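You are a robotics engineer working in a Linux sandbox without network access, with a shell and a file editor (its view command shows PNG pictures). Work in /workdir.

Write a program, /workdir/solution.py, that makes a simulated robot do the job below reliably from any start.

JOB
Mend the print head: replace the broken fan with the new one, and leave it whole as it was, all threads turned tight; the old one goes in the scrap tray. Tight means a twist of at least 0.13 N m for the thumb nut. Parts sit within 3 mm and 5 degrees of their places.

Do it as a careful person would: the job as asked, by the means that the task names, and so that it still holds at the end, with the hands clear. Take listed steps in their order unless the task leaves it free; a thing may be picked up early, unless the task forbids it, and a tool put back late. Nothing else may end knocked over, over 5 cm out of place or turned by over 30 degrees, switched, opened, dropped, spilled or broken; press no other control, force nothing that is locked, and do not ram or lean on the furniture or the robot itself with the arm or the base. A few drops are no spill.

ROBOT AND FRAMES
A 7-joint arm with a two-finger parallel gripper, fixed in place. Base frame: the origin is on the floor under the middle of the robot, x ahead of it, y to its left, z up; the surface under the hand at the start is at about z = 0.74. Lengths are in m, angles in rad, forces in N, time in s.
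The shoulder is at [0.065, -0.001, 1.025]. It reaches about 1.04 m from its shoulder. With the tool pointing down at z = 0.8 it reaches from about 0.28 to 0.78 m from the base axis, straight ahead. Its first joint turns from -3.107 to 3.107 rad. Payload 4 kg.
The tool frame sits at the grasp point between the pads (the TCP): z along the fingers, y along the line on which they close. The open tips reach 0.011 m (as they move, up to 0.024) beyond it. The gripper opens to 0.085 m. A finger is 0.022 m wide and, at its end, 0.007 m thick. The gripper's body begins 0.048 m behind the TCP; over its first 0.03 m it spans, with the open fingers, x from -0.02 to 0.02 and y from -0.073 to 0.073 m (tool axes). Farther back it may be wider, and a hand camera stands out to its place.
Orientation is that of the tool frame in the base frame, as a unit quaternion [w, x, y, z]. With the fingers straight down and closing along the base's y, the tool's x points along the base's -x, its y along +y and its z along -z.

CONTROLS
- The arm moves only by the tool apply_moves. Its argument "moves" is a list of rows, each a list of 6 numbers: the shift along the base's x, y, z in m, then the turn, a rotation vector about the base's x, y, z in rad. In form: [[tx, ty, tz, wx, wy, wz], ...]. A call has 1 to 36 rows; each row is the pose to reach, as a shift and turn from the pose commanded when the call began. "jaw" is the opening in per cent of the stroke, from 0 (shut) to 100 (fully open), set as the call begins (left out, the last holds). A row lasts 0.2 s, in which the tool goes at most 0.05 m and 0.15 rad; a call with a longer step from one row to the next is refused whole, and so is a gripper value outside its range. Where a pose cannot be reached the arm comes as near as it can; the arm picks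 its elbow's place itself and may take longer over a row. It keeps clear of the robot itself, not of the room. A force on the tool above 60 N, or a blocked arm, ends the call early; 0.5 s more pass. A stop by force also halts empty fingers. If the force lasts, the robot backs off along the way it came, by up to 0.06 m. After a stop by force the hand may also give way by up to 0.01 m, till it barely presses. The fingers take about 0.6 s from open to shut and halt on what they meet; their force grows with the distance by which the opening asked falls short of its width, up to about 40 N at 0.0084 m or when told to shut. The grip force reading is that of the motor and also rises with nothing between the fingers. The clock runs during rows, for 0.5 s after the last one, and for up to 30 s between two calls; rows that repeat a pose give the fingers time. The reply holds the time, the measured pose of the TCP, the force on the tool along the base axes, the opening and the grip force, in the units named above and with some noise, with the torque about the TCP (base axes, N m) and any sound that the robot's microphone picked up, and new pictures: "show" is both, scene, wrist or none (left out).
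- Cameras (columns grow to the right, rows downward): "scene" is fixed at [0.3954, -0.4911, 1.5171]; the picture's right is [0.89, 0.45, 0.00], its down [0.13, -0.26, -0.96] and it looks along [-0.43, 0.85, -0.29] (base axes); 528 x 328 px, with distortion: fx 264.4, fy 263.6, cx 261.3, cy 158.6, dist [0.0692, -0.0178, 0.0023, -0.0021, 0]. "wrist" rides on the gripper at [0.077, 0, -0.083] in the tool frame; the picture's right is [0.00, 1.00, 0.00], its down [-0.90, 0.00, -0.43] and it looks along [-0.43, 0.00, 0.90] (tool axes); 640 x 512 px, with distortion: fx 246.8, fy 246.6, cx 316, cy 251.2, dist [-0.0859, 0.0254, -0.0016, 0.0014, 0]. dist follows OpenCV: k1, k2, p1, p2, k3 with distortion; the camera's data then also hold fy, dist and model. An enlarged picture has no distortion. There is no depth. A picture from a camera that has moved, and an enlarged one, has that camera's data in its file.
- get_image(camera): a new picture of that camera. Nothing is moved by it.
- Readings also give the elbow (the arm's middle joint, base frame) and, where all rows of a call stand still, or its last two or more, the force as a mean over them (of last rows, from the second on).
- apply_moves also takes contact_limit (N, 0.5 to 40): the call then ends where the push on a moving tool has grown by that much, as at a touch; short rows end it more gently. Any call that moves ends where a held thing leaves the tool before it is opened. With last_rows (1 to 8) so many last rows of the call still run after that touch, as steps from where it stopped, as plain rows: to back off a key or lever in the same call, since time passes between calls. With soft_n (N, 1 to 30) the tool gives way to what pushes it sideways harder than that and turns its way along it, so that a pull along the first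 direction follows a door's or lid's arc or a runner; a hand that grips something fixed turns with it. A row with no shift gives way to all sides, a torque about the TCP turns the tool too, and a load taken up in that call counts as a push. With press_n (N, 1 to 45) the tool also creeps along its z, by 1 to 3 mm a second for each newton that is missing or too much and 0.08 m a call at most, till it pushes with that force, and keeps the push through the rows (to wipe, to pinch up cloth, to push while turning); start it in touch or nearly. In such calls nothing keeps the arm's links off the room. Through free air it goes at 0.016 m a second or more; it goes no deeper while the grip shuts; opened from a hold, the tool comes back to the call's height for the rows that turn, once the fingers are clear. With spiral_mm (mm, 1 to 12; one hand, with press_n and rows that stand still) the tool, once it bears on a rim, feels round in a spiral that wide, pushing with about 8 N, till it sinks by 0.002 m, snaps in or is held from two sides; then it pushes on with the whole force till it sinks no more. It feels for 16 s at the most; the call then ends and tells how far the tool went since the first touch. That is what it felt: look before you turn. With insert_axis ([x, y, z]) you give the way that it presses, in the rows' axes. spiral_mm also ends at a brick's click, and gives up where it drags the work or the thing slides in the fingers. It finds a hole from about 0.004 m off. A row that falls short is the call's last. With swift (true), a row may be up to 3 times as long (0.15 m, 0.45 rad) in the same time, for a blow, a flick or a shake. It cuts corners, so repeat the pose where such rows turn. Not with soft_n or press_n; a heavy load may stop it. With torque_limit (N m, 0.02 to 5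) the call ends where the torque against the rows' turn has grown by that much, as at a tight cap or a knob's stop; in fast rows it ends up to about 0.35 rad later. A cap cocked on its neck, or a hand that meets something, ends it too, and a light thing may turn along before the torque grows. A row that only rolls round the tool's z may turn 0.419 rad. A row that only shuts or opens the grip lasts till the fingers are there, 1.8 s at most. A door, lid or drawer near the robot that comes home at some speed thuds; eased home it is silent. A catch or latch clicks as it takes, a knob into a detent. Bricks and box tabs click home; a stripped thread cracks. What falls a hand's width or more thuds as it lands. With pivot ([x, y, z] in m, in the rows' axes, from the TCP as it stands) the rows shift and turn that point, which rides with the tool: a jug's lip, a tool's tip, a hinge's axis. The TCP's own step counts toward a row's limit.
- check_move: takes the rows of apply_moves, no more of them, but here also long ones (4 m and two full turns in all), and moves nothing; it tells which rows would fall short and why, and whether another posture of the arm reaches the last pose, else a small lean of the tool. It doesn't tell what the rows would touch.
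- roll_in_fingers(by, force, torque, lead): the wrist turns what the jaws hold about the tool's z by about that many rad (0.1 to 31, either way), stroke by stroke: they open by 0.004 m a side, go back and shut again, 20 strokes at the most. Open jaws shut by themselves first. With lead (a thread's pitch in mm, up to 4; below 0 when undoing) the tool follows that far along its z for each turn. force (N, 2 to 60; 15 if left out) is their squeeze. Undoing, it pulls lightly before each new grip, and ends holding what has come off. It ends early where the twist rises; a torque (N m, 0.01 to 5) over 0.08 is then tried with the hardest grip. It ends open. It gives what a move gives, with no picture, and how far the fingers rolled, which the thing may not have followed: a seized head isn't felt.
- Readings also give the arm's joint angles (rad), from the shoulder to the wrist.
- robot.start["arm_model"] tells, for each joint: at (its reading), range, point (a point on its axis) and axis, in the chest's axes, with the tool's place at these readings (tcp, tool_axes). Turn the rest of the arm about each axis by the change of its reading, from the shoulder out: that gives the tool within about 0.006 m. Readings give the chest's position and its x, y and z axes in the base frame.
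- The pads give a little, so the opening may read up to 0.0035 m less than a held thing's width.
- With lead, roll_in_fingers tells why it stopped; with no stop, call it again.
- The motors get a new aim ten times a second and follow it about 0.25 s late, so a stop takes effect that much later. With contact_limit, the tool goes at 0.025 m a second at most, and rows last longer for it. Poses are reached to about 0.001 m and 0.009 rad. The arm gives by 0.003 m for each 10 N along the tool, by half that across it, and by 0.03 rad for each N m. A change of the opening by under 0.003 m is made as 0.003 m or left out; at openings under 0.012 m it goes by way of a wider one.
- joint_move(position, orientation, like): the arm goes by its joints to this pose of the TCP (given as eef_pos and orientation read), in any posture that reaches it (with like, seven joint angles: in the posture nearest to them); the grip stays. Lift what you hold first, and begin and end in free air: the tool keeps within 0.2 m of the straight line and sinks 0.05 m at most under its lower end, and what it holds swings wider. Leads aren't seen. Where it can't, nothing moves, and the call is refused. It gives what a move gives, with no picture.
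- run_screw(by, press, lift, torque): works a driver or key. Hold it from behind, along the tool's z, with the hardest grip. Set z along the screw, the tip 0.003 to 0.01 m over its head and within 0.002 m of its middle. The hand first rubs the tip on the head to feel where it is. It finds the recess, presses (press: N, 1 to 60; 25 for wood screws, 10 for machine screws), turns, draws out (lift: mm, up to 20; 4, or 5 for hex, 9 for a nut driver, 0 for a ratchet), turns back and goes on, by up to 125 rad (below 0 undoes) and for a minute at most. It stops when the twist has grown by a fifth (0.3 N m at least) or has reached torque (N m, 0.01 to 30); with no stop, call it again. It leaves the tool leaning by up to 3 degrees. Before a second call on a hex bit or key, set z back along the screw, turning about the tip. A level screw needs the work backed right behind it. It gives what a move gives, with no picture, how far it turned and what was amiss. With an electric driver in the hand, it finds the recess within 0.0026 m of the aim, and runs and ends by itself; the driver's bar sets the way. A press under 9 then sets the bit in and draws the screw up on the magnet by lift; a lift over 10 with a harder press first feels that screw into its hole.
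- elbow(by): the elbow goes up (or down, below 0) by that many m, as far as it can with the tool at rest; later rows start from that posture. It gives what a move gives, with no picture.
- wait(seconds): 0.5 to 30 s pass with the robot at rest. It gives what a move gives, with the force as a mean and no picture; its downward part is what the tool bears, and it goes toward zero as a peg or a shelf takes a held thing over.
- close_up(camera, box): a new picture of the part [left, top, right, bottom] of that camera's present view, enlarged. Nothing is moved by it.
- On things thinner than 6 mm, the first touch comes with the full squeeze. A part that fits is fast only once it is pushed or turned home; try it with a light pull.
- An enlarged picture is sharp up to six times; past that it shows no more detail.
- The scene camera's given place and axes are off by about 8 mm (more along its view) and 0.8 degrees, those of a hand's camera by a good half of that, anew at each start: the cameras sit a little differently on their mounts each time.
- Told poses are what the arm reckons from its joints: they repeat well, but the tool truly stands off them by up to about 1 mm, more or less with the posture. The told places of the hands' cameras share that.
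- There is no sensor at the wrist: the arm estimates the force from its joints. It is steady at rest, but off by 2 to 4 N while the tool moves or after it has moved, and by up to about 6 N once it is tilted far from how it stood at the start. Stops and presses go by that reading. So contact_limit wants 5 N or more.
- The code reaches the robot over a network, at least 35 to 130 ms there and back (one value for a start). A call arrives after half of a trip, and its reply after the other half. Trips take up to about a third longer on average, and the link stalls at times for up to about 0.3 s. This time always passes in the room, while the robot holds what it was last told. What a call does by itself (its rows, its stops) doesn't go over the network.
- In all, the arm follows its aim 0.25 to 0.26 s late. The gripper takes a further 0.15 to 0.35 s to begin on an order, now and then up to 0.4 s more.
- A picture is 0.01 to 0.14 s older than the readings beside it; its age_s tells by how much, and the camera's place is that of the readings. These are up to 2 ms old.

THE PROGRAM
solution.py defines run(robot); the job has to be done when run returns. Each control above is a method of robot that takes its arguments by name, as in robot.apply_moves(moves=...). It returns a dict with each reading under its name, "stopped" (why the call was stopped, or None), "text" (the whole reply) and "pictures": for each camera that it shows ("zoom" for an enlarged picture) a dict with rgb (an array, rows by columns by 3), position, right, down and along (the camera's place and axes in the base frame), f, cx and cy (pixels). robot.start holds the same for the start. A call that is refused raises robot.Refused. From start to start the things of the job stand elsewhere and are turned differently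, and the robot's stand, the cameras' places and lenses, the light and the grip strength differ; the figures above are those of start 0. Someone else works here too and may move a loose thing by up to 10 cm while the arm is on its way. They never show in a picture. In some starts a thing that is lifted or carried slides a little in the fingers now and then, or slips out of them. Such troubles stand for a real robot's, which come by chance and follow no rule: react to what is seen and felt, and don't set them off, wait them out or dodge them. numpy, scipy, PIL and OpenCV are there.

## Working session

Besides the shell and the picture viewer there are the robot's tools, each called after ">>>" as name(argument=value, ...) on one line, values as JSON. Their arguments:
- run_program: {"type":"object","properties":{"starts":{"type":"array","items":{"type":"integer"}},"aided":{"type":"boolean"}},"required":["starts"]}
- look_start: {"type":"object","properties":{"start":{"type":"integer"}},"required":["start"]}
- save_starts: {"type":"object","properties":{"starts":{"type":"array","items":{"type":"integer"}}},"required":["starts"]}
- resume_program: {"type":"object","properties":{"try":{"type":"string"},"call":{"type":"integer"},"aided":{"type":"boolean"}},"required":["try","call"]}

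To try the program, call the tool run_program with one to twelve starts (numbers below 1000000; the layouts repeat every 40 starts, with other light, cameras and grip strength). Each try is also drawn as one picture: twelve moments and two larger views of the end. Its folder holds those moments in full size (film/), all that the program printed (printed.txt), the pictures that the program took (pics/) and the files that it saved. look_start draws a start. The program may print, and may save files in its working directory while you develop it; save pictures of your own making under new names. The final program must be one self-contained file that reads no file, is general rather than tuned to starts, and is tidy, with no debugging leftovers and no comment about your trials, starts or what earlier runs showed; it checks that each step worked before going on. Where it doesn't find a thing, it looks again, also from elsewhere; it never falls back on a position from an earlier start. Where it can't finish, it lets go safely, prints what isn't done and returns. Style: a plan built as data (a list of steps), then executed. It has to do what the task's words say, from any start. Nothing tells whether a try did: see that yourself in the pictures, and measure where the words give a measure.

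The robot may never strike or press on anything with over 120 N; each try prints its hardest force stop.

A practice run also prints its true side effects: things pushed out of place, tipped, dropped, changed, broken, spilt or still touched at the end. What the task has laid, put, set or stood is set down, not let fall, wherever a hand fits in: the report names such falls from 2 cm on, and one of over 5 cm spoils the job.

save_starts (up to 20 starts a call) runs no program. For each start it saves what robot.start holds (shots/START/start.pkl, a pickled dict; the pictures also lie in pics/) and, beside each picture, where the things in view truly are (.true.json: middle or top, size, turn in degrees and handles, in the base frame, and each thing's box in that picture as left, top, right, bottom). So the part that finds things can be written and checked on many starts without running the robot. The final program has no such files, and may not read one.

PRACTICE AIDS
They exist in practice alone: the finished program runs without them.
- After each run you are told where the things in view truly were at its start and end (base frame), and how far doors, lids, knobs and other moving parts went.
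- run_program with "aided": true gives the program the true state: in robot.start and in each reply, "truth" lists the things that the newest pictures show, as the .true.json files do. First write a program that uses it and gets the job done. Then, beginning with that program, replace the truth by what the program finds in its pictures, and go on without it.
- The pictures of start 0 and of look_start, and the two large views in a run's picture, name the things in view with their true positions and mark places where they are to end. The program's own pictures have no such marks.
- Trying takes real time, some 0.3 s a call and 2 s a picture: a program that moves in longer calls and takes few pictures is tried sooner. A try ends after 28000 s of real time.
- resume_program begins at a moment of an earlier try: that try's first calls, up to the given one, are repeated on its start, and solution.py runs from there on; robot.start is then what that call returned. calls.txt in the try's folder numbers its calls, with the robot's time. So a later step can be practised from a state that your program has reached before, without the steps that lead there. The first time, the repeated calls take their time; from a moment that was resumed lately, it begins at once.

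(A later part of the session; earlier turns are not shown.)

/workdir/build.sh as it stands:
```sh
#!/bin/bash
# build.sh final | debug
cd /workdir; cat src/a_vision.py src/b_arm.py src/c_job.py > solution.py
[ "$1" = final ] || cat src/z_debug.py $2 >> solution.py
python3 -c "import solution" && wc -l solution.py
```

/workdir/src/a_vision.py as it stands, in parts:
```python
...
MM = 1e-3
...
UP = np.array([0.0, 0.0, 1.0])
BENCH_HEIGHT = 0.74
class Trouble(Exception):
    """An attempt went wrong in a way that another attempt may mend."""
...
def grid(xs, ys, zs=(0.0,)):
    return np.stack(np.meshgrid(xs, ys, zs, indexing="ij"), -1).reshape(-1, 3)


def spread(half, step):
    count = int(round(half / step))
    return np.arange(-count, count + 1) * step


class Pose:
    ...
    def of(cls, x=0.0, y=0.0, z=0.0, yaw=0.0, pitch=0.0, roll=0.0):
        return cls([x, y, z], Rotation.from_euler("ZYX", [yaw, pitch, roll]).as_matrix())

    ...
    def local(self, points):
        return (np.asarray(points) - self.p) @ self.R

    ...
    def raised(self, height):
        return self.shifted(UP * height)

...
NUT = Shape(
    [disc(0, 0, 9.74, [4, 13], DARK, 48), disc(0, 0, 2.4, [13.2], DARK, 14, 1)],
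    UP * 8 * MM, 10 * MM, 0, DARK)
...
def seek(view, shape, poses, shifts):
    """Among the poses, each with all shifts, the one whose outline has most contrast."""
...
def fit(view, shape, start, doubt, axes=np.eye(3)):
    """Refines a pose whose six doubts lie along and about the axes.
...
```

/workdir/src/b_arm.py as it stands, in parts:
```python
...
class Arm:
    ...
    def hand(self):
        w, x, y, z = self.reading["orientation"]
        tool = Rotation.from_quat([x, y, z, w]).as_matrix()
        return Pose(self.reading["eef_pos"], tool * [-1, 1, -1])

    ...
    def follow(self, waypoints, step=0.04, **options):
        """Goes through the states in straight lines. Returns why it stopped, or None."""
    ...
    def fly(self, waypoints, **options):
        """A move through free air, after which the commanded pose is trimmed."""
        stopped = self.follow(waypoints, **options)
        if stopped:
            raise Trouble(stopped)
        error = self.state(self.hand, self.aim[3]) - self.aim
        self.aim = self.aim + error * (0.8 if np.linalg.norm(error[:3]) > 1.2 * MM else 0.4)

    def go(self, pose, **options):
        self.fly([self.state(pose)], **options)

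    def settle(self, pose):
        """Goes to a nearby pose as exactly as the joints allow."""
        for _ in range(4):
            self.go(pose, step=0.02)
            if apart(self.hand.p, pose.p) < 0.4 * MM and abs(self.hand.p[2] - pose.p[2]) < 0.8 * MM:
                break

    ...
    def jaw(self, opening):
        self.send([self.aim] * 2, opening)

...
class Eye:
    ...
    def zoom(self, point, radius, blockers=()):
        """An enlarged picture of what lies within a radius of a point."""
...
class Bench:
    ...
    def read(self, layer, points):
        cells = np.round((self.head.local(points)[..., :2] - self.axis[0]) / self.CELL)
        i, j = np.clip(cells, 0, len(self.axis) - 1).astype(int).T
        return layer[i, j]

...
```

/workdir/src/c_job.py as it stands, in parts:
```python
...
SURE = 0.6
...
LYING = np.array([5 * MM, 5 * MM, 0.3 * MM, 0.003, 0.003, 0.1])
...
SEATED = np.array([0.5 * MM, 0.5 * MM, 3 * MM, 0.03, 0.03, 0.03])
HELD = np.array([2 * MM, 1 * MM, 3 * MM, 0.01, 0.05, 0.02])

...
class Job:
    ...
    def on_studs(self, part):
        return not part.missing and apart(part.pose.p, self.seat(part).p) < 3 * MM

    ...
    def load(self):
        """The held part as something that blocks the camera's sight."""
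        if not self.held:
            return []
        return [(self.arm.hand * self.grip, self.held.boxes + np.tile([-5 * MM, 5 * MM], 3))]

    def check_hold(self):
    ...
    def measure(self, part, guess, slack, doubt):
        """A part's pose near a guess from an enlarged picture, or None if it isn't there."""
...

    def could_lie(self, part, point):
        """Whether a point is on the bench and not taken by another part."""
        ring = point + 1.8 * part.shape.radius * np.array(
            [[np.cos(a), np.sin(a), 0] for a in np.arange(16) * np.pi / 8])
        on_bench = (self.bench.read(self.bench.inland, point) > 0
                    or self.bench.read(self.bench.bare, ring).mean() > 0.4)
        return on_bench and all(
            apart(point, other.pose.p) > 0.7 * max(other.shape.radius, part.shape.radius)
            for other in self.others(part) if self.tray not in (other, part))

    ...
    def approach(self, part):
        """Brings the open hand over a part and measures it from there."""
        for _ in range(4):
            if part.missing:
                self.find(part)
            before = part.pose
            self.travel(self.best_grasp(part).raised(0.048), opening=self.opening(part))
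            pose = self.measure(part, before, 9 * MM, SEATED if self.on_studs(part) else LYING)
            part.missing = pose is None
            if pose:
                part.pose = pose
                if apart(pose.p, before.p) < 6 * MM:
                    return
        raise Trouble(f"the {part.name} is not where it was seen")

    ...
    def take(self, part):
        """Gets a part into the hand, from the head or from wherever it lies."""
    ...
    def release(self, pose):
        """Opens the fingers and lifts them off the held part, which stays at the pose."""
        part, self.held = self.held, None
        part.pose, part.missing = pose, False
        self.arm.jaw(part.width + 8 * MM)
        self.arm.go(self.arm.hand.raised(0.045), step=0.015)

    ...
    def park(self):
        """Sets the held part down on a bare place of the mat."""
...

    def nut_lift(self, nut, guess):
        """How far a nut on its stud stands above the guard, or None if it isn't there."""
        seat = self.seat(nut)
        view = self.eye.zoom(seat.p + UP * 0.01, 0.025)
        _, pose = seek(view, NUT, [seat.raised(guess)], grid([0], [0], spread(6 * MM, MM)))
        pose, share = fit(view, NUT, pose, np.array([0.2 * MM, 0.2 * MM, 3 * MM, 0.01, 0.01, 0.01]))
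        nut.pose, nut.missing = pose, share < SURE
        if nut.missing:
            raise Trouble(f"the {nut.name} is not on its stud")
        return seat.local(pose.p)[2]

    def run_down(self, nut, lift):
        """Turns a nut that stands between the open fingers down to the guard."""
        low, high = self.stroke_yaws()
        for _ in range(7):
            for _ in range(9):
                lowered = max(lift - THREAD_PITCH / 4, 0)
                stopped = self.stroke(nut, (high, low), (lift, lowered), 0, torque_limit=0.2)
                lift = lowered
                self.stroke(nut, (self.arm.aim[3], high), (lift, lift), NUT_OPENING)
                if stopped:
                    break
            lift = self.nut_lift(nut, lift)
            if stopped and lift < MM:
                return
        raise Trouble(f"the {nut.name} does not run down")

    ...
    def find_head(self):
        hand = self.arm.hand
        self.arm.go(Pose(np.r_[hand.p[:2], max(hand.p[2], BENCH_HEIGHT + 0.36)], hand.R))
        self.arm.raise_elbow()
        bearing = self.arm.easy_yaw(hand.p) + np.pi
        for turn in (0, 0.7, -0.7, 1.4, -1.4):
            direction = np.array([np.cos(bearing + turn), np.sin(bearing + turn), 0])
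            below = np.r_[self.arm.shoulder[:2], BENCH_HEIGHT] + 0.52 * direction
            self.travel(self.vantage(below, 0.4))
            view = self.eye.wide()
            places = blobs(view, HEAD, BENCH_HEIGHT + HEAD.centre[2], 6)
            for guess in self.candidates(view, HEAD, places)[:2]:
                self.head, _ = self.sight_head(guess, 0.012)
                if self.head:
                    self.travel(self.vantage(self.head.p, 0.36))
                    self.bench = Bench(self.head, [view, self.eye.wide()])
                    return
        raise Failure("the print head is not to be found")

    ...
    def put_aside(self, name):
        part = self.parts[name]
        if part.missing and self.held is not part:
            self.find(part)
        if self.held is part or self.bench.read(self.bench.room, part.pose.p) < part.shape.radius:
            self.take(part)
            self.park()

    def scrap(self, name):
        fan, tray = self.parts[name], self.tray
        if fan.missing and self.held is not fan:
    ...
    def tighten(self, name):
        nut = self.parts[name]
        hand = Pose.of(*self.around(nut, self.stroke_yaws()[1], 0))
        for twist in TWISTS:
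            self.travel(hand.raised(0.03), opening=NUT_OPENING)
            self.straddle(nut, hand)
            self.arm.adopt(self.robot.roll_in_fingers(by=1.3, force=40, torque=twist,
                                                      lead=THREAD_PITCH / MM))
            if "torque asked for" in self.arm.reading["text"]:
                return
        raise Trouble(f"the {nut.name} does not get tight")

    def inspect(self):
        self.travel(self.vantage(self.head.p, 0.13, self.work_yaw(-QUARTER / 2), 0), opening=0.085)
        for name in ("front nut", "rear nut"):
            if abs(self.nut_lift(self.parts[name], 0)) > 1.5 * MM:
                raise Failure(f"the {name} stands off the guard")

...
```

```bash
cd /workdir; python3 - <<'E'
s=open('src/c_job.py').read()
def rep(a,b):
    global s
    assert s.count(a)==1,(s.count(a),a)
    s=s.replace(a,b)
rep('''        hand = self.arm.hand
        self.arm.go(Pose(np.r_[hand.p[:2], max(hand.p[2], BENCH_HEIGHT + 0.36)], hand.R))
''','''        hand = self.arm.hand
        self.arm.rise(max(BENCH_HEIGHT + 0.36 - hand.p[2], 0))
''')
rep('''    def could_lie(self''','''    def measure_on_studs(self, part):
        """The pose of a part that is on the studs, at whatever height, or None if it isn't."""
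        shape = part.shape
        guess = Pose.of(*self.seat(part).p[:2], part.pose.p[2], part.pose.yaw)
        view = self.eye.zoom(guess(shape.centre), 1.3 * shape.radius + 12 * MM)
        _, pose = seek(view, shape, [guess], grid([0], [0], spread(6 * MM, MM)))
        pose, share = fit(view, shape, pose, SEATED if shape.symmetry else THREADED)
        return pose if share > SURE else None

    def could_lie(self''')
rep('''            pose = self.measure(part, before, 9 * MM, SEATED if self.on_studs(part) else LYING)
''','''            pose = (self.measure_on_studs(part) if self.on_studs(part)
                    else self.measure(part, before, 9 * MM, LYING))
''')
rep('''HELD = np''','''THREADED = np.array([0.1 * MM, 0.1 * MM, 3 * MM, 0.01, 0.01, 0.01])
HELD = np''')
rep('''    def nut_lift(self, nut, guess):
        """How far a nut on its stud stands above the guard, or None if it isn't there."""
        seat = self.seat(nut)
        view = self.eye.zoom(seat.p + UP * 0.01, 0.025)
        _, pose = seek(view, NUT, [seat.raised(guess)], grid([0], [0], spread(6 * MM, MM)))
        pose, share = fit(view, NUT, pose, np.array([0.2 * MM, 0.2 * MM, 3 * MM, 0.01, 0.01, 0.01]))
        nut.pose, nut.missing = pose, share < SURE
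        if nut.missing:
            raise Trouble(f"the {nut.name} is not on its stud")
        return seat.local(pose.p)[2]
''','''    def nut_lift(self, nut):
        """Looks how far a nut on its stud stands above the guard."""
        pose = self.measure_on_studs(nut)
        if pose is None:
            nut.missing = True
            raise Trouble(f"the {nut.name} is not on its stud")
        nut.pose = pose
        return self.seat(nut).local(pose.p)[2]
''')
rep('''            lift = self.nut_lift(nut, lift)
            if stopped and lift < MM:
                return
''','''            lift = self.nut_lift(nut)
            if stopped and lift < MM:
                self.arm.rise(0.03)
                return
''')
rep('self.nut_lift(self.parts[name], 0)','self.nut_lift(self.parts[name])')
rep('''            if "torque asked for" in self.arm.reading["text"]:
                return
''','''            tight = "torque asked for" in self.arm.reading["text"]
            self.arm.rise(0.03)
            if tight:
                return
''')
rep('''        self.arm.go(self.arm.hand.raised(0.045), step=0.015)''','''        self.arm.rise(0.045)''')
rep('''            self.take(part)
            self.park()

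''','''            self.take(part)
            self.park()
            self.approach(part)

''')
rep('''        if not self.held:
            self.arm.jaw(self.arm.width + 8 * MM)
        self.arm.follow([self.arm.aim + [0, 0, 0.03, 0, 0, 0]], 0.01)
''','''        if not self.held and self.arm.reading["finger_force"] > 5:
            self.arm.jaw(self.arm.width + 8 * MM)
        self.arm.follow([self.arm.aim + [0, 0, 0.02, 0, 0, 0]], 0.01)
''')
open('src/c_job.py','w').write(s)
s=open('src/b_arm.py').read()
rep('''    def settle(self''','''    def rise(self, height):
        self.fly([self.aim + [0, 0, height, 0, 0, 0]], step=0.015)

    def settle(self''')
open('src/b_arm.py','w').write(s)
E
./build.sh debug
```

```text
1286 solution.py
```

>>> run_program(starts=[0], aided=true)

```text
start 0: the program ran to its end; ended at 112 s after 75 calls; force stops 0; side effects: none; picture: runs/011_start0/film.png
truly, at the start (base frame, m): new fan middle [0.258, 0.414, 0.747], turned -24.0 degrees; fan guard middle [0.41, 0.354, 0.807], turned -45.0 degrees; thumb nut middle [0.382, 0.354, 0.809], turned -45.0 degrees; thumb nut middle [0.438, 0.354, 0.809], turned -45.0 degrees; broken fan middle [0.41, 0.354, 0.791], turned -45.0 degrees; scrap tray top [0.195, 0.61, 0.744], turned -85.0 degrees; scrap tray middle [0.195, 0.61, 0.754], turned -85.0 degrees
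truly, at the end (base frame, m): new fan middle [0.258, 0.414, 0.747], turned -24.0 degrees; fan guard middle [0.41, 0.354, 0.807], turned -45.0 degrees; thumb nut middle [0.382, 0.354, 0.81], turned 136.0 degrees; thumb nut middle [0.438, 0.354, 0.809], turned -45.0 degrees; broken fan middle [0.41, 0.354, 0.791], turned -45.0 degrees; scrap tray top [0.195, 0.61, 0.744], turned -85.0 degrees; print head leaflet middle [0.527, 0.615, 0.873], turned -33.0 degrees; scrap tray middle [0.195, 0.61, 0.754], turned -85.0 degrees
F=[0.6, 0.8, 0.0] Tz=-0.14 j3=-1.3 j7=-0.9  
  #58 86s apply n=2 d=[-0.  0. 26.] {'jaw': 31.765} -> [-20.1 -20.1 138.4] w=27.5 F=[0.8, 0.4, -0.3] Tz=-0.11 j3=-1.4 j7=-0.9  
  #59 picture v018 zoom
    fit v018 ['NUT'] share=0.98 [-20.  -20.   64.2] yaw=-0.1 tilt=0.3
  #60 89s apply n=14 d=[  0.1   0.  -28.1] {} -> [-19.9 -20.3 110.6] w=27.5 F=[0.2, 0.9, 0.2] Tz=0.02 j3=-1.0 j7=-2.3  
  #61 91s apply n=6 d=[  0.   0. -20.] {'contact_limit': 8} -> [-19.7 -20.2  89.7] w=27.5 F=[0.3, 0.7, 0.7] Tz=0.2 j3=-1.0 j7=-2.3  
  #62 94s apply n=6 d=[0.1 0.1 2. ] {'jaw': 0.0} -> [-19.1 -20.7  90.4] w=19.1 F=[-1.0, -2.5, -3.3] Tz=0.1 j3=-1.3 j7=-0.9  
take off the front thumb nut: row 2 steps farther than a row can; nothing moved
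  #64 96s apply n=2 d=[0. 0. 0.] {'jaw': 31.882} -> [-19.1 -20.5  90.5] w=27.3 F=[0.9, 0.5, -0.2] Tz=0.07 j3=-1.3 j7=-0.9  
  #65 97s apply n=4 d=[ 0.  0. 20.] {} -> [-19.6 -20.2 112. ] w=27.3 F=[-0.1, 0.8, -0.2] Tz=-0.14 j3=-1.3 j7=-0.9  
  #66 98s apply n=2 d=[-0.  0. 26.] {'jaw': 31.765} -> [-19.6 -20.  138.2] w=27.3 F=[-0.5, 0.2, -1.0] Tz=-0.09 j3=-1.4 j7=-0.9  
  #67 picture v019 zoom
    fit v019 ['NUT'] share=1.00 [-20. -20.  64.] yaw=-0.1 tilt=0.2
  #68 102s apply n=14 d=[ -0.1   0.1 -28.3] {} -> [-20.1 -19.7 110. ] w=27.3 F=[0.3, 0.7, 0.9] Tz=0.16 j3=-1.1 j7=-2.3  
  #69 103s apply n=6 d=[  0.   0. -20.] {'contact_limit': 8} -> [-19.8 -20.   89.5] w=27.3 F=[1.2, 1.1, 0.2] Tz=0.11 j3=-1.0 j7=-2.3  
  #70 106s apply n=6 d=[-0.1 -0.1  2.2] {'jaw': 0.0} -> [-19.2 -20.8  89.9] w=19.9 F=[0.1, -2.2, -3.2] Tz=0.16 j3=-1.3 j7=-0.9  
take off the front thumb nut: row 2 steps farther than a row can; nothing moved
  #72 108s apply n=2 d=[0. 0. 0.] {'jaw': 32.824} -> [-19.2 -20.7  90. ] w=28.3 F=[1.1, 0.5, 0.2] Tz=0.05 j3=-1.3 j7=-0.9  
  #73 109s apply n=4 d=[ 0.  0. 20.] {} -> [-20.2 -20.2 112.2] w=28.3 F=[0.4, 0.7, -0.5] Tz=-0.21 j3=-1.4 j7=-0.9  
Stopped: every attempt failed.
Not done: take off the front thumb nut; take off the rear thumb nut; take off the fan guard; put the broken fan in the scrap tray; put the new fan on the studs; put the fan guard back; screw on the front thumb nut; screw on the rear thumb nut; tighten the front thumb nut; tighten the rear thumb nut; check the print head; take the hand away.
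  #74 111s apply n=4 d=[ 0.  0. 20.] {} -> [-20.  -20.2 132. ] w=28.3 F=[0.0, 0.3, -1.4] Tz=-0.08 j3=-1.4 j7=-0.9  
  #75 112s apply n=4 d=[-27.4 -57.5  87.9] {} -> [  1.6 -80.7 220. ] w=28.3 F=[0.3, 0.7, -0.3] Tz=0.0 j3=-1.6 j7=-0.9
```

```bash
cd /workdir; head -75 runs/011_start0/printed.txt | cut -c1-220
```

```text
== find the print head (t=0, call 0)
  #1 1s apply n=4 d=[ 0.   0.  37.2] {} -> [ 137.4  438.3 1099.5] w=85.3 F=[0.7, 0.8, 0.6] Tz=-0.07 j3=-0.1 j7=1.7  
  #2 2s elbow n=1 d=[0. 0. 0.] {'by': 0.4} -> [ 137.6  438.2 1099.9] w=85.3 F=[1.0, 1.2, 1.0] Tz=-0.07 j3=-0.1 j7=1.7  
  #3 6s apply n=15 d=[ 5.5 34.2 40.1] {} -> [ 143.3  472.7 1139.8] w=85.3 F=[0.1, 0.5, -0.6] Tz=-0.15 j3=0.2 j7=0.1  
  #4 picture v001 wide
  #5 picture v002 zoom
    fit v002 ['HEAD'] share=0.84 [408.4 349.8 742.5] yaw=-45.1 tilt=0.2
  #6 10s apply n=13 d=[ 237.3 -151.3  -37.4] {} -> [  0.2 -40.4 359.7] w=85.3 F=[0.2, 0.1, -0.6] Tz=0.04 j3=0.5 j7=0.1  
  #7 picture v003 wide
== measure the print head (t=10, call 7)
  #8 12s apply n=6 d=[   6.5    7.3 -179.9] {'jaw': 100.0} -> [ -0.9 -30.2 179.4] w=85.3 F=[1.9, 0.3, -1.1] Tz=0.05 j3=0.4 j7=0.2  
  #9 picture v004 zoom
    fit v004 ['HEAD'] share=0.97 [-1.9  0.8 -0.1] yaw=-0.0 tilt=0.1
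    mount [-0.  -0.9  1.9  1.2  1.4  0.7] head [408.2 351.7 740.2] yaw -45.14 err 0.02
  #10 16s apply n=13 d=[ 40.8   0.  -52.1] {'jaw': 100.0} -> [ 30.2  -1.8 130.6] w=85.3 F=[0.8, 0.7, -1.6] Tz=0.03 j3=0.0 j7=1.6  
  #11 picture v005 zoom
    fit v005 ['HEAD'] share=0.96 [ 2.2  4.  -0.2] yaw=0.0 tilt=0.2
    mount [-1.1 -3.5  0.5  2.5  1.3  0.9] head [409.7 354.7 740.2] yaw -45.15 err 0.08
  #12 18s apply n=7 d=[-17.7 -24.3 -10.2] {'jaw': 100.0} -> [ 36.  -34.7 120.5] w=85.3 F=[0.0, 0.8, 0.1] Tz=0.0 j3=0.2 j7=1.0  
  #13 picture v006 zoom
    fit v006 ['HEAD'] share=0.93 [ 0.2 -0.2  0.1] yaw=-0.0 tilt=0.1
    mount [-1.1 -3.8  0.4  0.8  0.6  2.1] head [409.6 354.7 740.2] yaw -45.23 err 0.19
  #14 20s apply n=9 d=[-41.6   9.4  -1.9] {'jaw': 100.0} -> [ -0.1 -58.3 118.7] w=85.3 F=[1.2, 1.0, -1.5] Tz=-0.13 j3=0.4 j7=0.4  
  #15 picture v007 zoom
    fit v007 ['HEAD'] share=0.97 [-0.  -0.5  0.1] yaw=0.0 tilt=0.2
    mount [-1.3 -4.2  1.4  0.8  1.5  2. ] head [409.5 354.6 739.2] yaw -45.20 err 0.18
  #16 23s apply n=9 d=[-9.  41.5  0.5] {'jaw': 100.0} -> [-35.7 -34.8 119.7] w=85.3 F=[0.5, 0.6, -0.4] Tz=-0.05 j3=0.7 j7=-0.4  
  #17 picture v008 zoom
    fit v008 ['HEAD'] share=0.97 [ 0.2 -0.1 -0.2] yaw=-0.0 tilt=0.2
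    mount [-1.5 -4.   1.6  1.6  3.1  1. ] head [409.5 354.5 739.1] yaw -45.12 err 0.19
  #18 25s apply n=7 d=[41.3  6.5 25.2] {'jaw': 100.0} -> [-11.4  -0.5 144.8] w=85.3 F=[0.5, 0.0, 0.0] Tz=-0.01 j3=0.8 j7=-0.9  
  #19 picture v009 zoom
    fit v009 ['HEAD'] share=0.98 [-0.1  0.1 -0.3] yaw=0.0 tilt=0.2
    mount [-1.5 -4.   1.7  1.6  3.1  0.9] head [409.5 354.5 738.9] yaw -45.11 err 0.26
== find the scrap tray and the new fan (t=25, call 19)
  #20 29s apply n=15 d=[-40.1  12.4 158.4] {} -> [-48.8 -20.3 303.5] w=85.3 F=[0.3, 0.6, 1.5] Tz=-0.12 j3=0.6 j7=0.2  
  #21 picture v010 wide
  #22 picture v011 zoom
    fit v011 ['TRAY'] share=0.94 [-334.3   28.2   -0.9] yaw=139.5 tilt=0.3
  #23 picture v012 zoom
    fit v012 ['NEW_FAN'] share=1.00 [-149.8  -65.4    0.1] yaw=111.4 tilt=0.0
  #24 33s apply n=14 d=[-230.4  207.8    0.5] {} -> [-358.4  -37.4  304.5] w=85.3 F=[0.1, 0.7, -0.5] Tz=-0.01 j3=0.3 j7=0.1  
  #25 picture v013 wide
== take off the front thumb nut (t=33, call 25)
  #26 37s apply n=16 d=[ 251.  -227.7 -167.3] {'jaw': 31.765} -> [-20.1 -20.3 136.6] w=27.3 F=[0.9, 0.7, 0.1] Tz=0.02 j3=0.5 j7=0.3  
  #27 picture v014 zoom
    fit v014 ['NUT'] share=0.98 [-20.  -20.   63.5] yaw=-0.0 tilt=0.2
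  #28 41s apply n=14 d=[  0.1   0.  -27.4] {} -> [-20.1 -19.8 109.2] w=27.3 F=[0.9, 0.0, 0.2] Tz=0.16 j3=0.9 j7=-1.0  
  #29 42s apply n=6 d=[  0.   0. -20.] {'contact_limit': 8} -> [-19.9 -20.2  89.2] w=27.3 F=[0.7, 0.2, 1.4] Tz=0.15 j3=0.9 j7=-1.0  
  #30 45s apply n=6 d=[-0.  -0.1  2.3] {'jaw': 0.0} -> [-19.2 -21.   89.6] w=18.9 F=[-1.5, -2.1, -3.0] Tz=0.11 j3=-0.3 j7=-0.2  
take off the front thumb nut: row 2 steps farther than a row can; nothing moved
  #32 47s apply n=2 d=[0. 0. 0.] {'jaw': 31.647} -> [-19.2 -21.   89.7] w=27.3 F=[0.1, 0.0, 0.6] Tz=0.17 j3=-0.3 j7=-0.2  
  #33 48s apply n=4 d=[ 0.  0. 20.] {} -> [-20.  -19.8 112.2] w=27.3 F=[0.4, 0.7, -0.7] Tz=-0.18 j3=-0.3 j7=-0.2  
  #34 49s apply n=3 d=[-0.  0. 26.] {'jaw': 31.765} -> [-19.8 -19.8 138.2] w=27.3 F=[-0.2, 0.6, -0.6] Tz=-0.14 j3=-0.3 j7=-0.2  
  #35 picture v015 zoom
    fit v015 ['NUT'] share=0.95 [-20. -20.  64.] yaw=-0.1 tilt=0.3
  #36 53s apply n=14 d=[ -0.1   0.  -28. ] {} -> [-20.1 -20.1 109.7] w=27.3 F=[0.6, 0.9, -0.7] Tz=0.07 j3=0.1 j7=-1.5  
  #37 54s apply n=6 d=[  0.   0. -20.] {'contact_limit': 8} -> [-19.6 -20.9  89.7] w=27.3 F=[-0.1, 0.9, 0.1] Tz=0.17 j3=0.1 j7=-1.5  
  #38 57s apply n=6 d=[0.1 0.  2.3] {'jaw': 0.0} -> [-19.2 -20.6  90.2] w=19.9 F=[1.1, 0.4, -5.4] Tz=0.04 j3=-1.0 j7=-0.8  
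take off the front thumb nut: row 2 steps farther than a row can; nothing moved
  #40 59s apply n=2 d=[0. 0. 0.] {'jaw': 32.824} -> [-19.2 -20.7  90.2] w=27.5 F=[0.8, 0.7, -0.3] Tz=0.0 j3=-1.0 j7=-0.8  
  #41 60s apply n=4 d=[ 0.  0. 20.] {} -> [-19.9 -20.1 112.3] w=27.5 F=[0.4, 0.8, -1.2] Tz=-0.1 j3=-1.0 j7=-0.7  
  #42 61s apply n=2 d=[-0.  0. 26.] {'jaw': 31.765} -> [-19.9 -20.4 138.5] w=27.5 F=[1.2, 0.4, -0.3] Tz=-0.12 j3=-1.0 j7=-0.7  
  #43 picture v016 zoom
    fit v016 ['NUT'] share=0.98 [-20.1 -20.   63.8] yaw=0.0 tilt=0.5
  #44 64s apply n=14 d=[  0.1   0.1 -28.5] {} -> [-20.1 -19.7 109.3] w=27.5 F=[0.2, -0.2, -0.4] Tz=0.12 j3=-0.6 j7=-2.0  
  #45 66s apply n=6 d=[  0.   0. -20.] {'contact_limit': 8} -> [-19.6 -19.7  89.8] w=27.5 F=[0.2, 0.4, -0.1] Tz=0.18 j3=-0.6 j7=-2.1  
  #46 69s apply n=6 d=[-0.1 -0.1  2.4] {'jaw': 0.0} -> [-19.2 -21.   90.1] w=19.1 F=[-1.8, -2.0, -4.2] Tz=0.06 j3=-1.3 j7=-0.9  
take off the front thumb nut: row 2 steps farther than a row can; nothing moved
  #48 71s apply n=2 d=[0. 0. 0.] {'jaw': 31.882} -> [-19.2 -20.9  90.2] w=27.3 F=[0.9, 0.6, -0.8] Tz=0.03 j3=-1.3 j7=-0.9  
  #49 72s apply n=4 d=[ 0.  0. 20.] {} -> [-19.9 -20.2 112.4] w=27.3 F=[1.2, 0.7, -0.7] Tz=-0.3 j3=-1.3 j7=-0.9  
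  #50 73s apply n=3 d=[-0.  0. 26.] {'jaw': 31.765} -> [-19.9 -19.6 138.3] w=27.3 F=[1.3, 0.1, 0.0] Tz=-0.04 j3=-1.4 j7=-0.9  
  #51 picture v017 zoom
    fit v017 ['NUT'] share=1.00 [-20. -20.  64.] yaw=-0.1 tilt=0.1
  #52 77s apply n=14 d=[ -0.1  -0.1 -28.1] {} -> [-20.  -19.8 109.9] w=27.3 F=[0.4, -0.3, -0.4] Tz=0.15 j3=-1.0 j7=-2.3  
```

```bash
cd /workdir; grep -E "^[0-9]+ -?[0-9]" runs/010_start0/printed.txt | cut -c1-120 | head -8; cat runs/011_start0/calls.txt | sed -n 26,32p | cut -c1-200
cat src/a_vision.py src/b_arm.py > solution.py; cat >> solution.py <<'E'
def run(robot):
    def sh(t,r): print(t,r['time'],r['eef_pos'],r['joint angles'],r['elbow'])
    sh('start',robot.start)
    for s in (0.3,0.5,0.8,1.0,1.5):
        try:
            robot.apply_moves(moves=[[s*1e-3,0,0,0,0,0.39],[0]*6]); print(s,'ok')
        except robot.Refused as e: print(s,'refused')
    for s in (0.005,0.01,0.02,0.04):
        try:
            robot.apply_moves(moves=[[0,0,0,s,0,0.39],[0]*6]); print('tilt',s,'ok')
        except robot.Refused as e: print('tilt',s,'refused')
    sh('after',robot.apply_moves(moves=[[0]*6]))
    for k in range(4):
        sh('fwd',robot.apply_moves(moves=[[0,0,0,0,0,np.pi/8*j] for j in range(5)]))
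        sh('back',robot.apply_moves(moves=[[0,0,0,0,0,-np.pi/8*j] for j in range(5)]))
    sh('elbow',robot.elbow(by=0.4))
    for k in range(3):
        sh('fwd',robot.apply_moves(moves=[[0,0,0,0,0,np.pi/8*j] for j in range(5)]))
        sh('back',robot.apply_moves(moves=[[0,0,0,0,0,-np.pi/8*j] for j in range(5)]))
    for k in range(2):
        sh('slowfwd',robot.apply_moves(moves=[[0,0,0,0,0,np.pi/24*j] for j in range(13)]))
        sh('slowback',robot.apply_moves(moves=[[0,0,0,0,0,-np.pi/24*j] for j in range(13)]))
E
```

```text
0 0.4 t=27.7 p=[0.3818, 0.3539, 0.8301] j=-0.272,-0.244 F=[-0.4, 1.3, -5.7] T=[-0.02, -0.28, 0.23] w=0.0189 
1 0.0 t=31.9 p=[0.382, 0.3542, 0.8303] j=-0.276,-0.246 F=[1.1, 3.3, -4.4] T=[-0.15, 0.01, 0.0] w=0.0199 
2 0.2 t=36.3 p=[0.3819, 0.3538, 0.8301] j=-0.276,-0.246 F=[0.7, 1.9, -4.6] T=[-0.2, -0.02, 0.06] w=0.0191 
3 0.2 t=40.5 p=[0.3819, 0.3539, 0.8305] j=-0.276,-0.255 F=[2.3, 2.1, -4.3] T=[-0.18, 0.11, 0.16] w=0.0195 
4 0.5 t=44.8 p=[0.3821, 0.3541, 0.8308] j=-0.274,-0.241 F=[-0.6, 3.7, -5.0] T=[0.03, -0.26, 0.06] w=0.0195 
5 0.2 t=49.2 p=[0.3816, 0.3538, 0.831] j=-0.274,-0.248 F=[-0.1, 1.7, -5.8] T=[-0.15, -0.26, -0.01] w=0.0195 
6 0.2 t=53.5 p=[0.3814, 0.3537, 0.8314] j=-0.278,-0.253 F=[0.6, 2.3, -4.4] T=[-0.21, 0.12, 0.1] w=0.0199 
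7 1.1 t=58.0 p=[0.3821, 0.3543, 0.8318] j=-0.278,-0.241 F=[1.2, 4.9, -5.1] T=[-0.13, 0.04, -0.03] w=0.0191 
26 37.1 s apply_moves
27 37.2 s close_up
28 40.6 s apply_moves
29 42.4 s apply_moves
30 44.8 s apply_moves
31 46.6 s apply_moves
32 48.0 s apply_moves
```

>>> resume_program(try="runs/011_start0", call=28, aided=true)

```text
start 0: the program ran to its end; ended at 93 s after 29 calls; force stops 0; side effects: none; picture: runs/012_start0/film.png
truly, at the start (base frame, m): new fan middle [0.258, 0.414, 0.747], turned -24.0 degrees; fan guard middle [0.41, 0.354, 0.807], turned -45.0 degrees; thumb nut middle [0.382, 0.354, 0.809], turned -45.0 degrees; thumb nut middle [0.438, 0.354, 0.809], turned -45.0 degrees; broken fan middle [0.41, 0.354, 0.791], turned -45.0 degrees; scrap tray top [0.195, 0.61, 0.744], turned -85.0 degrees; scrap tray middle [0.195, 0.61, 0.754], turned -85.0 degrees
truly, at the end (base frame, m): new fan middle [0.258, 0.414, 0.747], turned -24.0 degrees; fan guard middle [0.41, 0.354, 0.807], turned -45.0 degrees; thumb nut middle [0.382, 0.354, 0.809], turned -45.0 degrees; thumb nut middle [0.438, 0.354, 0.809], turned -45.0 degrees; broken fan middle [0.41, 0.354, 0.791], turned -45.0 degrees; scrap tray top [0.195, 0.61, 0.744], turned -85.0 degrees; print head leaflet middle [0.527, 0.615, 0.873], turned -33.0 degrees; scrap tray middle [0.195, 0.61, 0.754], turned -85.0 degrees
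start 40.6 [0.3813, 0.3546, 0.8481] [1.384, 0.77, 0.915, 1.705, -0.702, 1.03, -1.011] [0.1231, 0.2898, 1.3228]
0.3 ok
0.5 ok
0.8 ok
1.0 ok
1.5 ok
tilt 0.005 ok
tilt 0.01 ok
tilt 0.02 ok
tilt 0.04 ok
after 51.4 [0.381, 0.3548, 0.8483] [1.384, 0.766, 0.908, 1.707, -0.693, 1.021, -1.019] [0.1219, 0.289, 1.3251]
fwd 53.2 [0.3816, 0.3552, 0.849] [0.66, 0.641, -0.274, 1.672, 0.223, 0.857, -0.237] [0.2611, 0.149, 1.363]
back 55.2 [0.3813, 0.3551, 0.8483] [1.382, 0.766, 0.909, 1.705, -0.7, 1.025, -1.016] [0.1229, 0.2891, 1.3241]
fwd 57.1 [0.3817, 0.3544, 0.8486] [0.656, 0.641, -0.271, 1.676, 0.215, 0.852, -0.229] [0.2608, 0.1481, 1.363]
back 59.1 [0.3814, 0.3553, 0.8484] [1.384, 0.766, 0.909, 1.707, -0.698, 1.023, -1.012] [0.1231, 0.289, 1.325]
fwd 60.9 [0.3821, 0.3546, 0.8488] [0.651, 0.641, -0.278, 1.676, 0.222, 0.852, -0.234] [0.2622, 0.147, 1.3631]
back 62.9 [0.3814, 0.355, 0.8488] [1.382, 0.764, 0.906, 1.705, -0.695, 1.023, -1.019] [0.1231, 0.2881, 1.3248]
fwd 64.9 [0.3821, 0.3552, 0.8484] [0.656, 0.641, -0.272, 1.674, 0.216, 0.852, -0.232] [0.2619, 0.1479, 1.363]
back 66.9 [0.3815, 0.3551, 0.8486] [1.384, 0.766, 0.911, 1.705, -0.696, 1.023, -1.018] [0.1219, 0.289, 1.324]
elbow 68.7 [0.3818, 0.3547, 0.8484] [1.093, 0.639, 0.403, 1.693, -0.311, 0.871, -1.347] [0.182, 0.222, 1.361]
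fwd 70.5 [0.3817, 0.3541, 0.8482] [0.361, 0.768, -0.775, 1.66, 0.625, 0.977, -0.572] [0.333, 0.096, 1.3301]
back 72.6 [0.3815, 0.3546, 0.8481] [1.098, 0.641, 0.407, 1.693, -0.311, 0.873, -1.353] [0.181, 0.2229, 1.3609]
fwd 74.5 [0.3821, 0.3544, 0.8494] [0.361, 0.77, -0.787, 1.663, 0.642, 0.983, -0.592] [0.3329, 0.096, 1.33]
back 76.4 [0.3821, 0.3546, 0.8489] [1.084, 0.637, 0.396, 1.691, -0.311, 0.874, -1.347] [0.183, 0.2199, 1.3609]
fwd 78.4 [0.3818, 0.3542, 0.8485] [0.367, 0.768, -0.777, 1.66, 0.63, 0.983, -0.579] [0.3328, 0.097, 1.3301]
back 80.2 [0.3819, 0.3548, 0.8488] [1.087, 0.637, 0.396, 1.693, -0.307, 0.871, -1.354] [0.183, 0.22, 1.362]
slowfwd 83.4 [0.3815, 0.3546, 0.8486] [0.808, 0.62, -0.042, 1.681, 0.04, 0.84, -0.087] [0.2329, 0.173, 1.3672]
slowback 86.6 [0.3811, 0.3546, 0.8486] [1.075, 0.632, 0.374, 1.696, -0.286, 0.862, -1.372] [0.1842, 0.218, 1.363]
slowfwd 89.8 [0.3818, 0.3542, 0.849] [0.806, 0.618, -0.042, 1.682, 0.04, 0.838, -0.084] [0.2319, 0.172, 1.3681]
slowback 92.9 [0.3815, 0.3551, 0.8477] [1.073, 0.635, 0.372, 1.693, -0.288, 0.866, -1.368] [0.1849, 0.2179, 1.3621]
```

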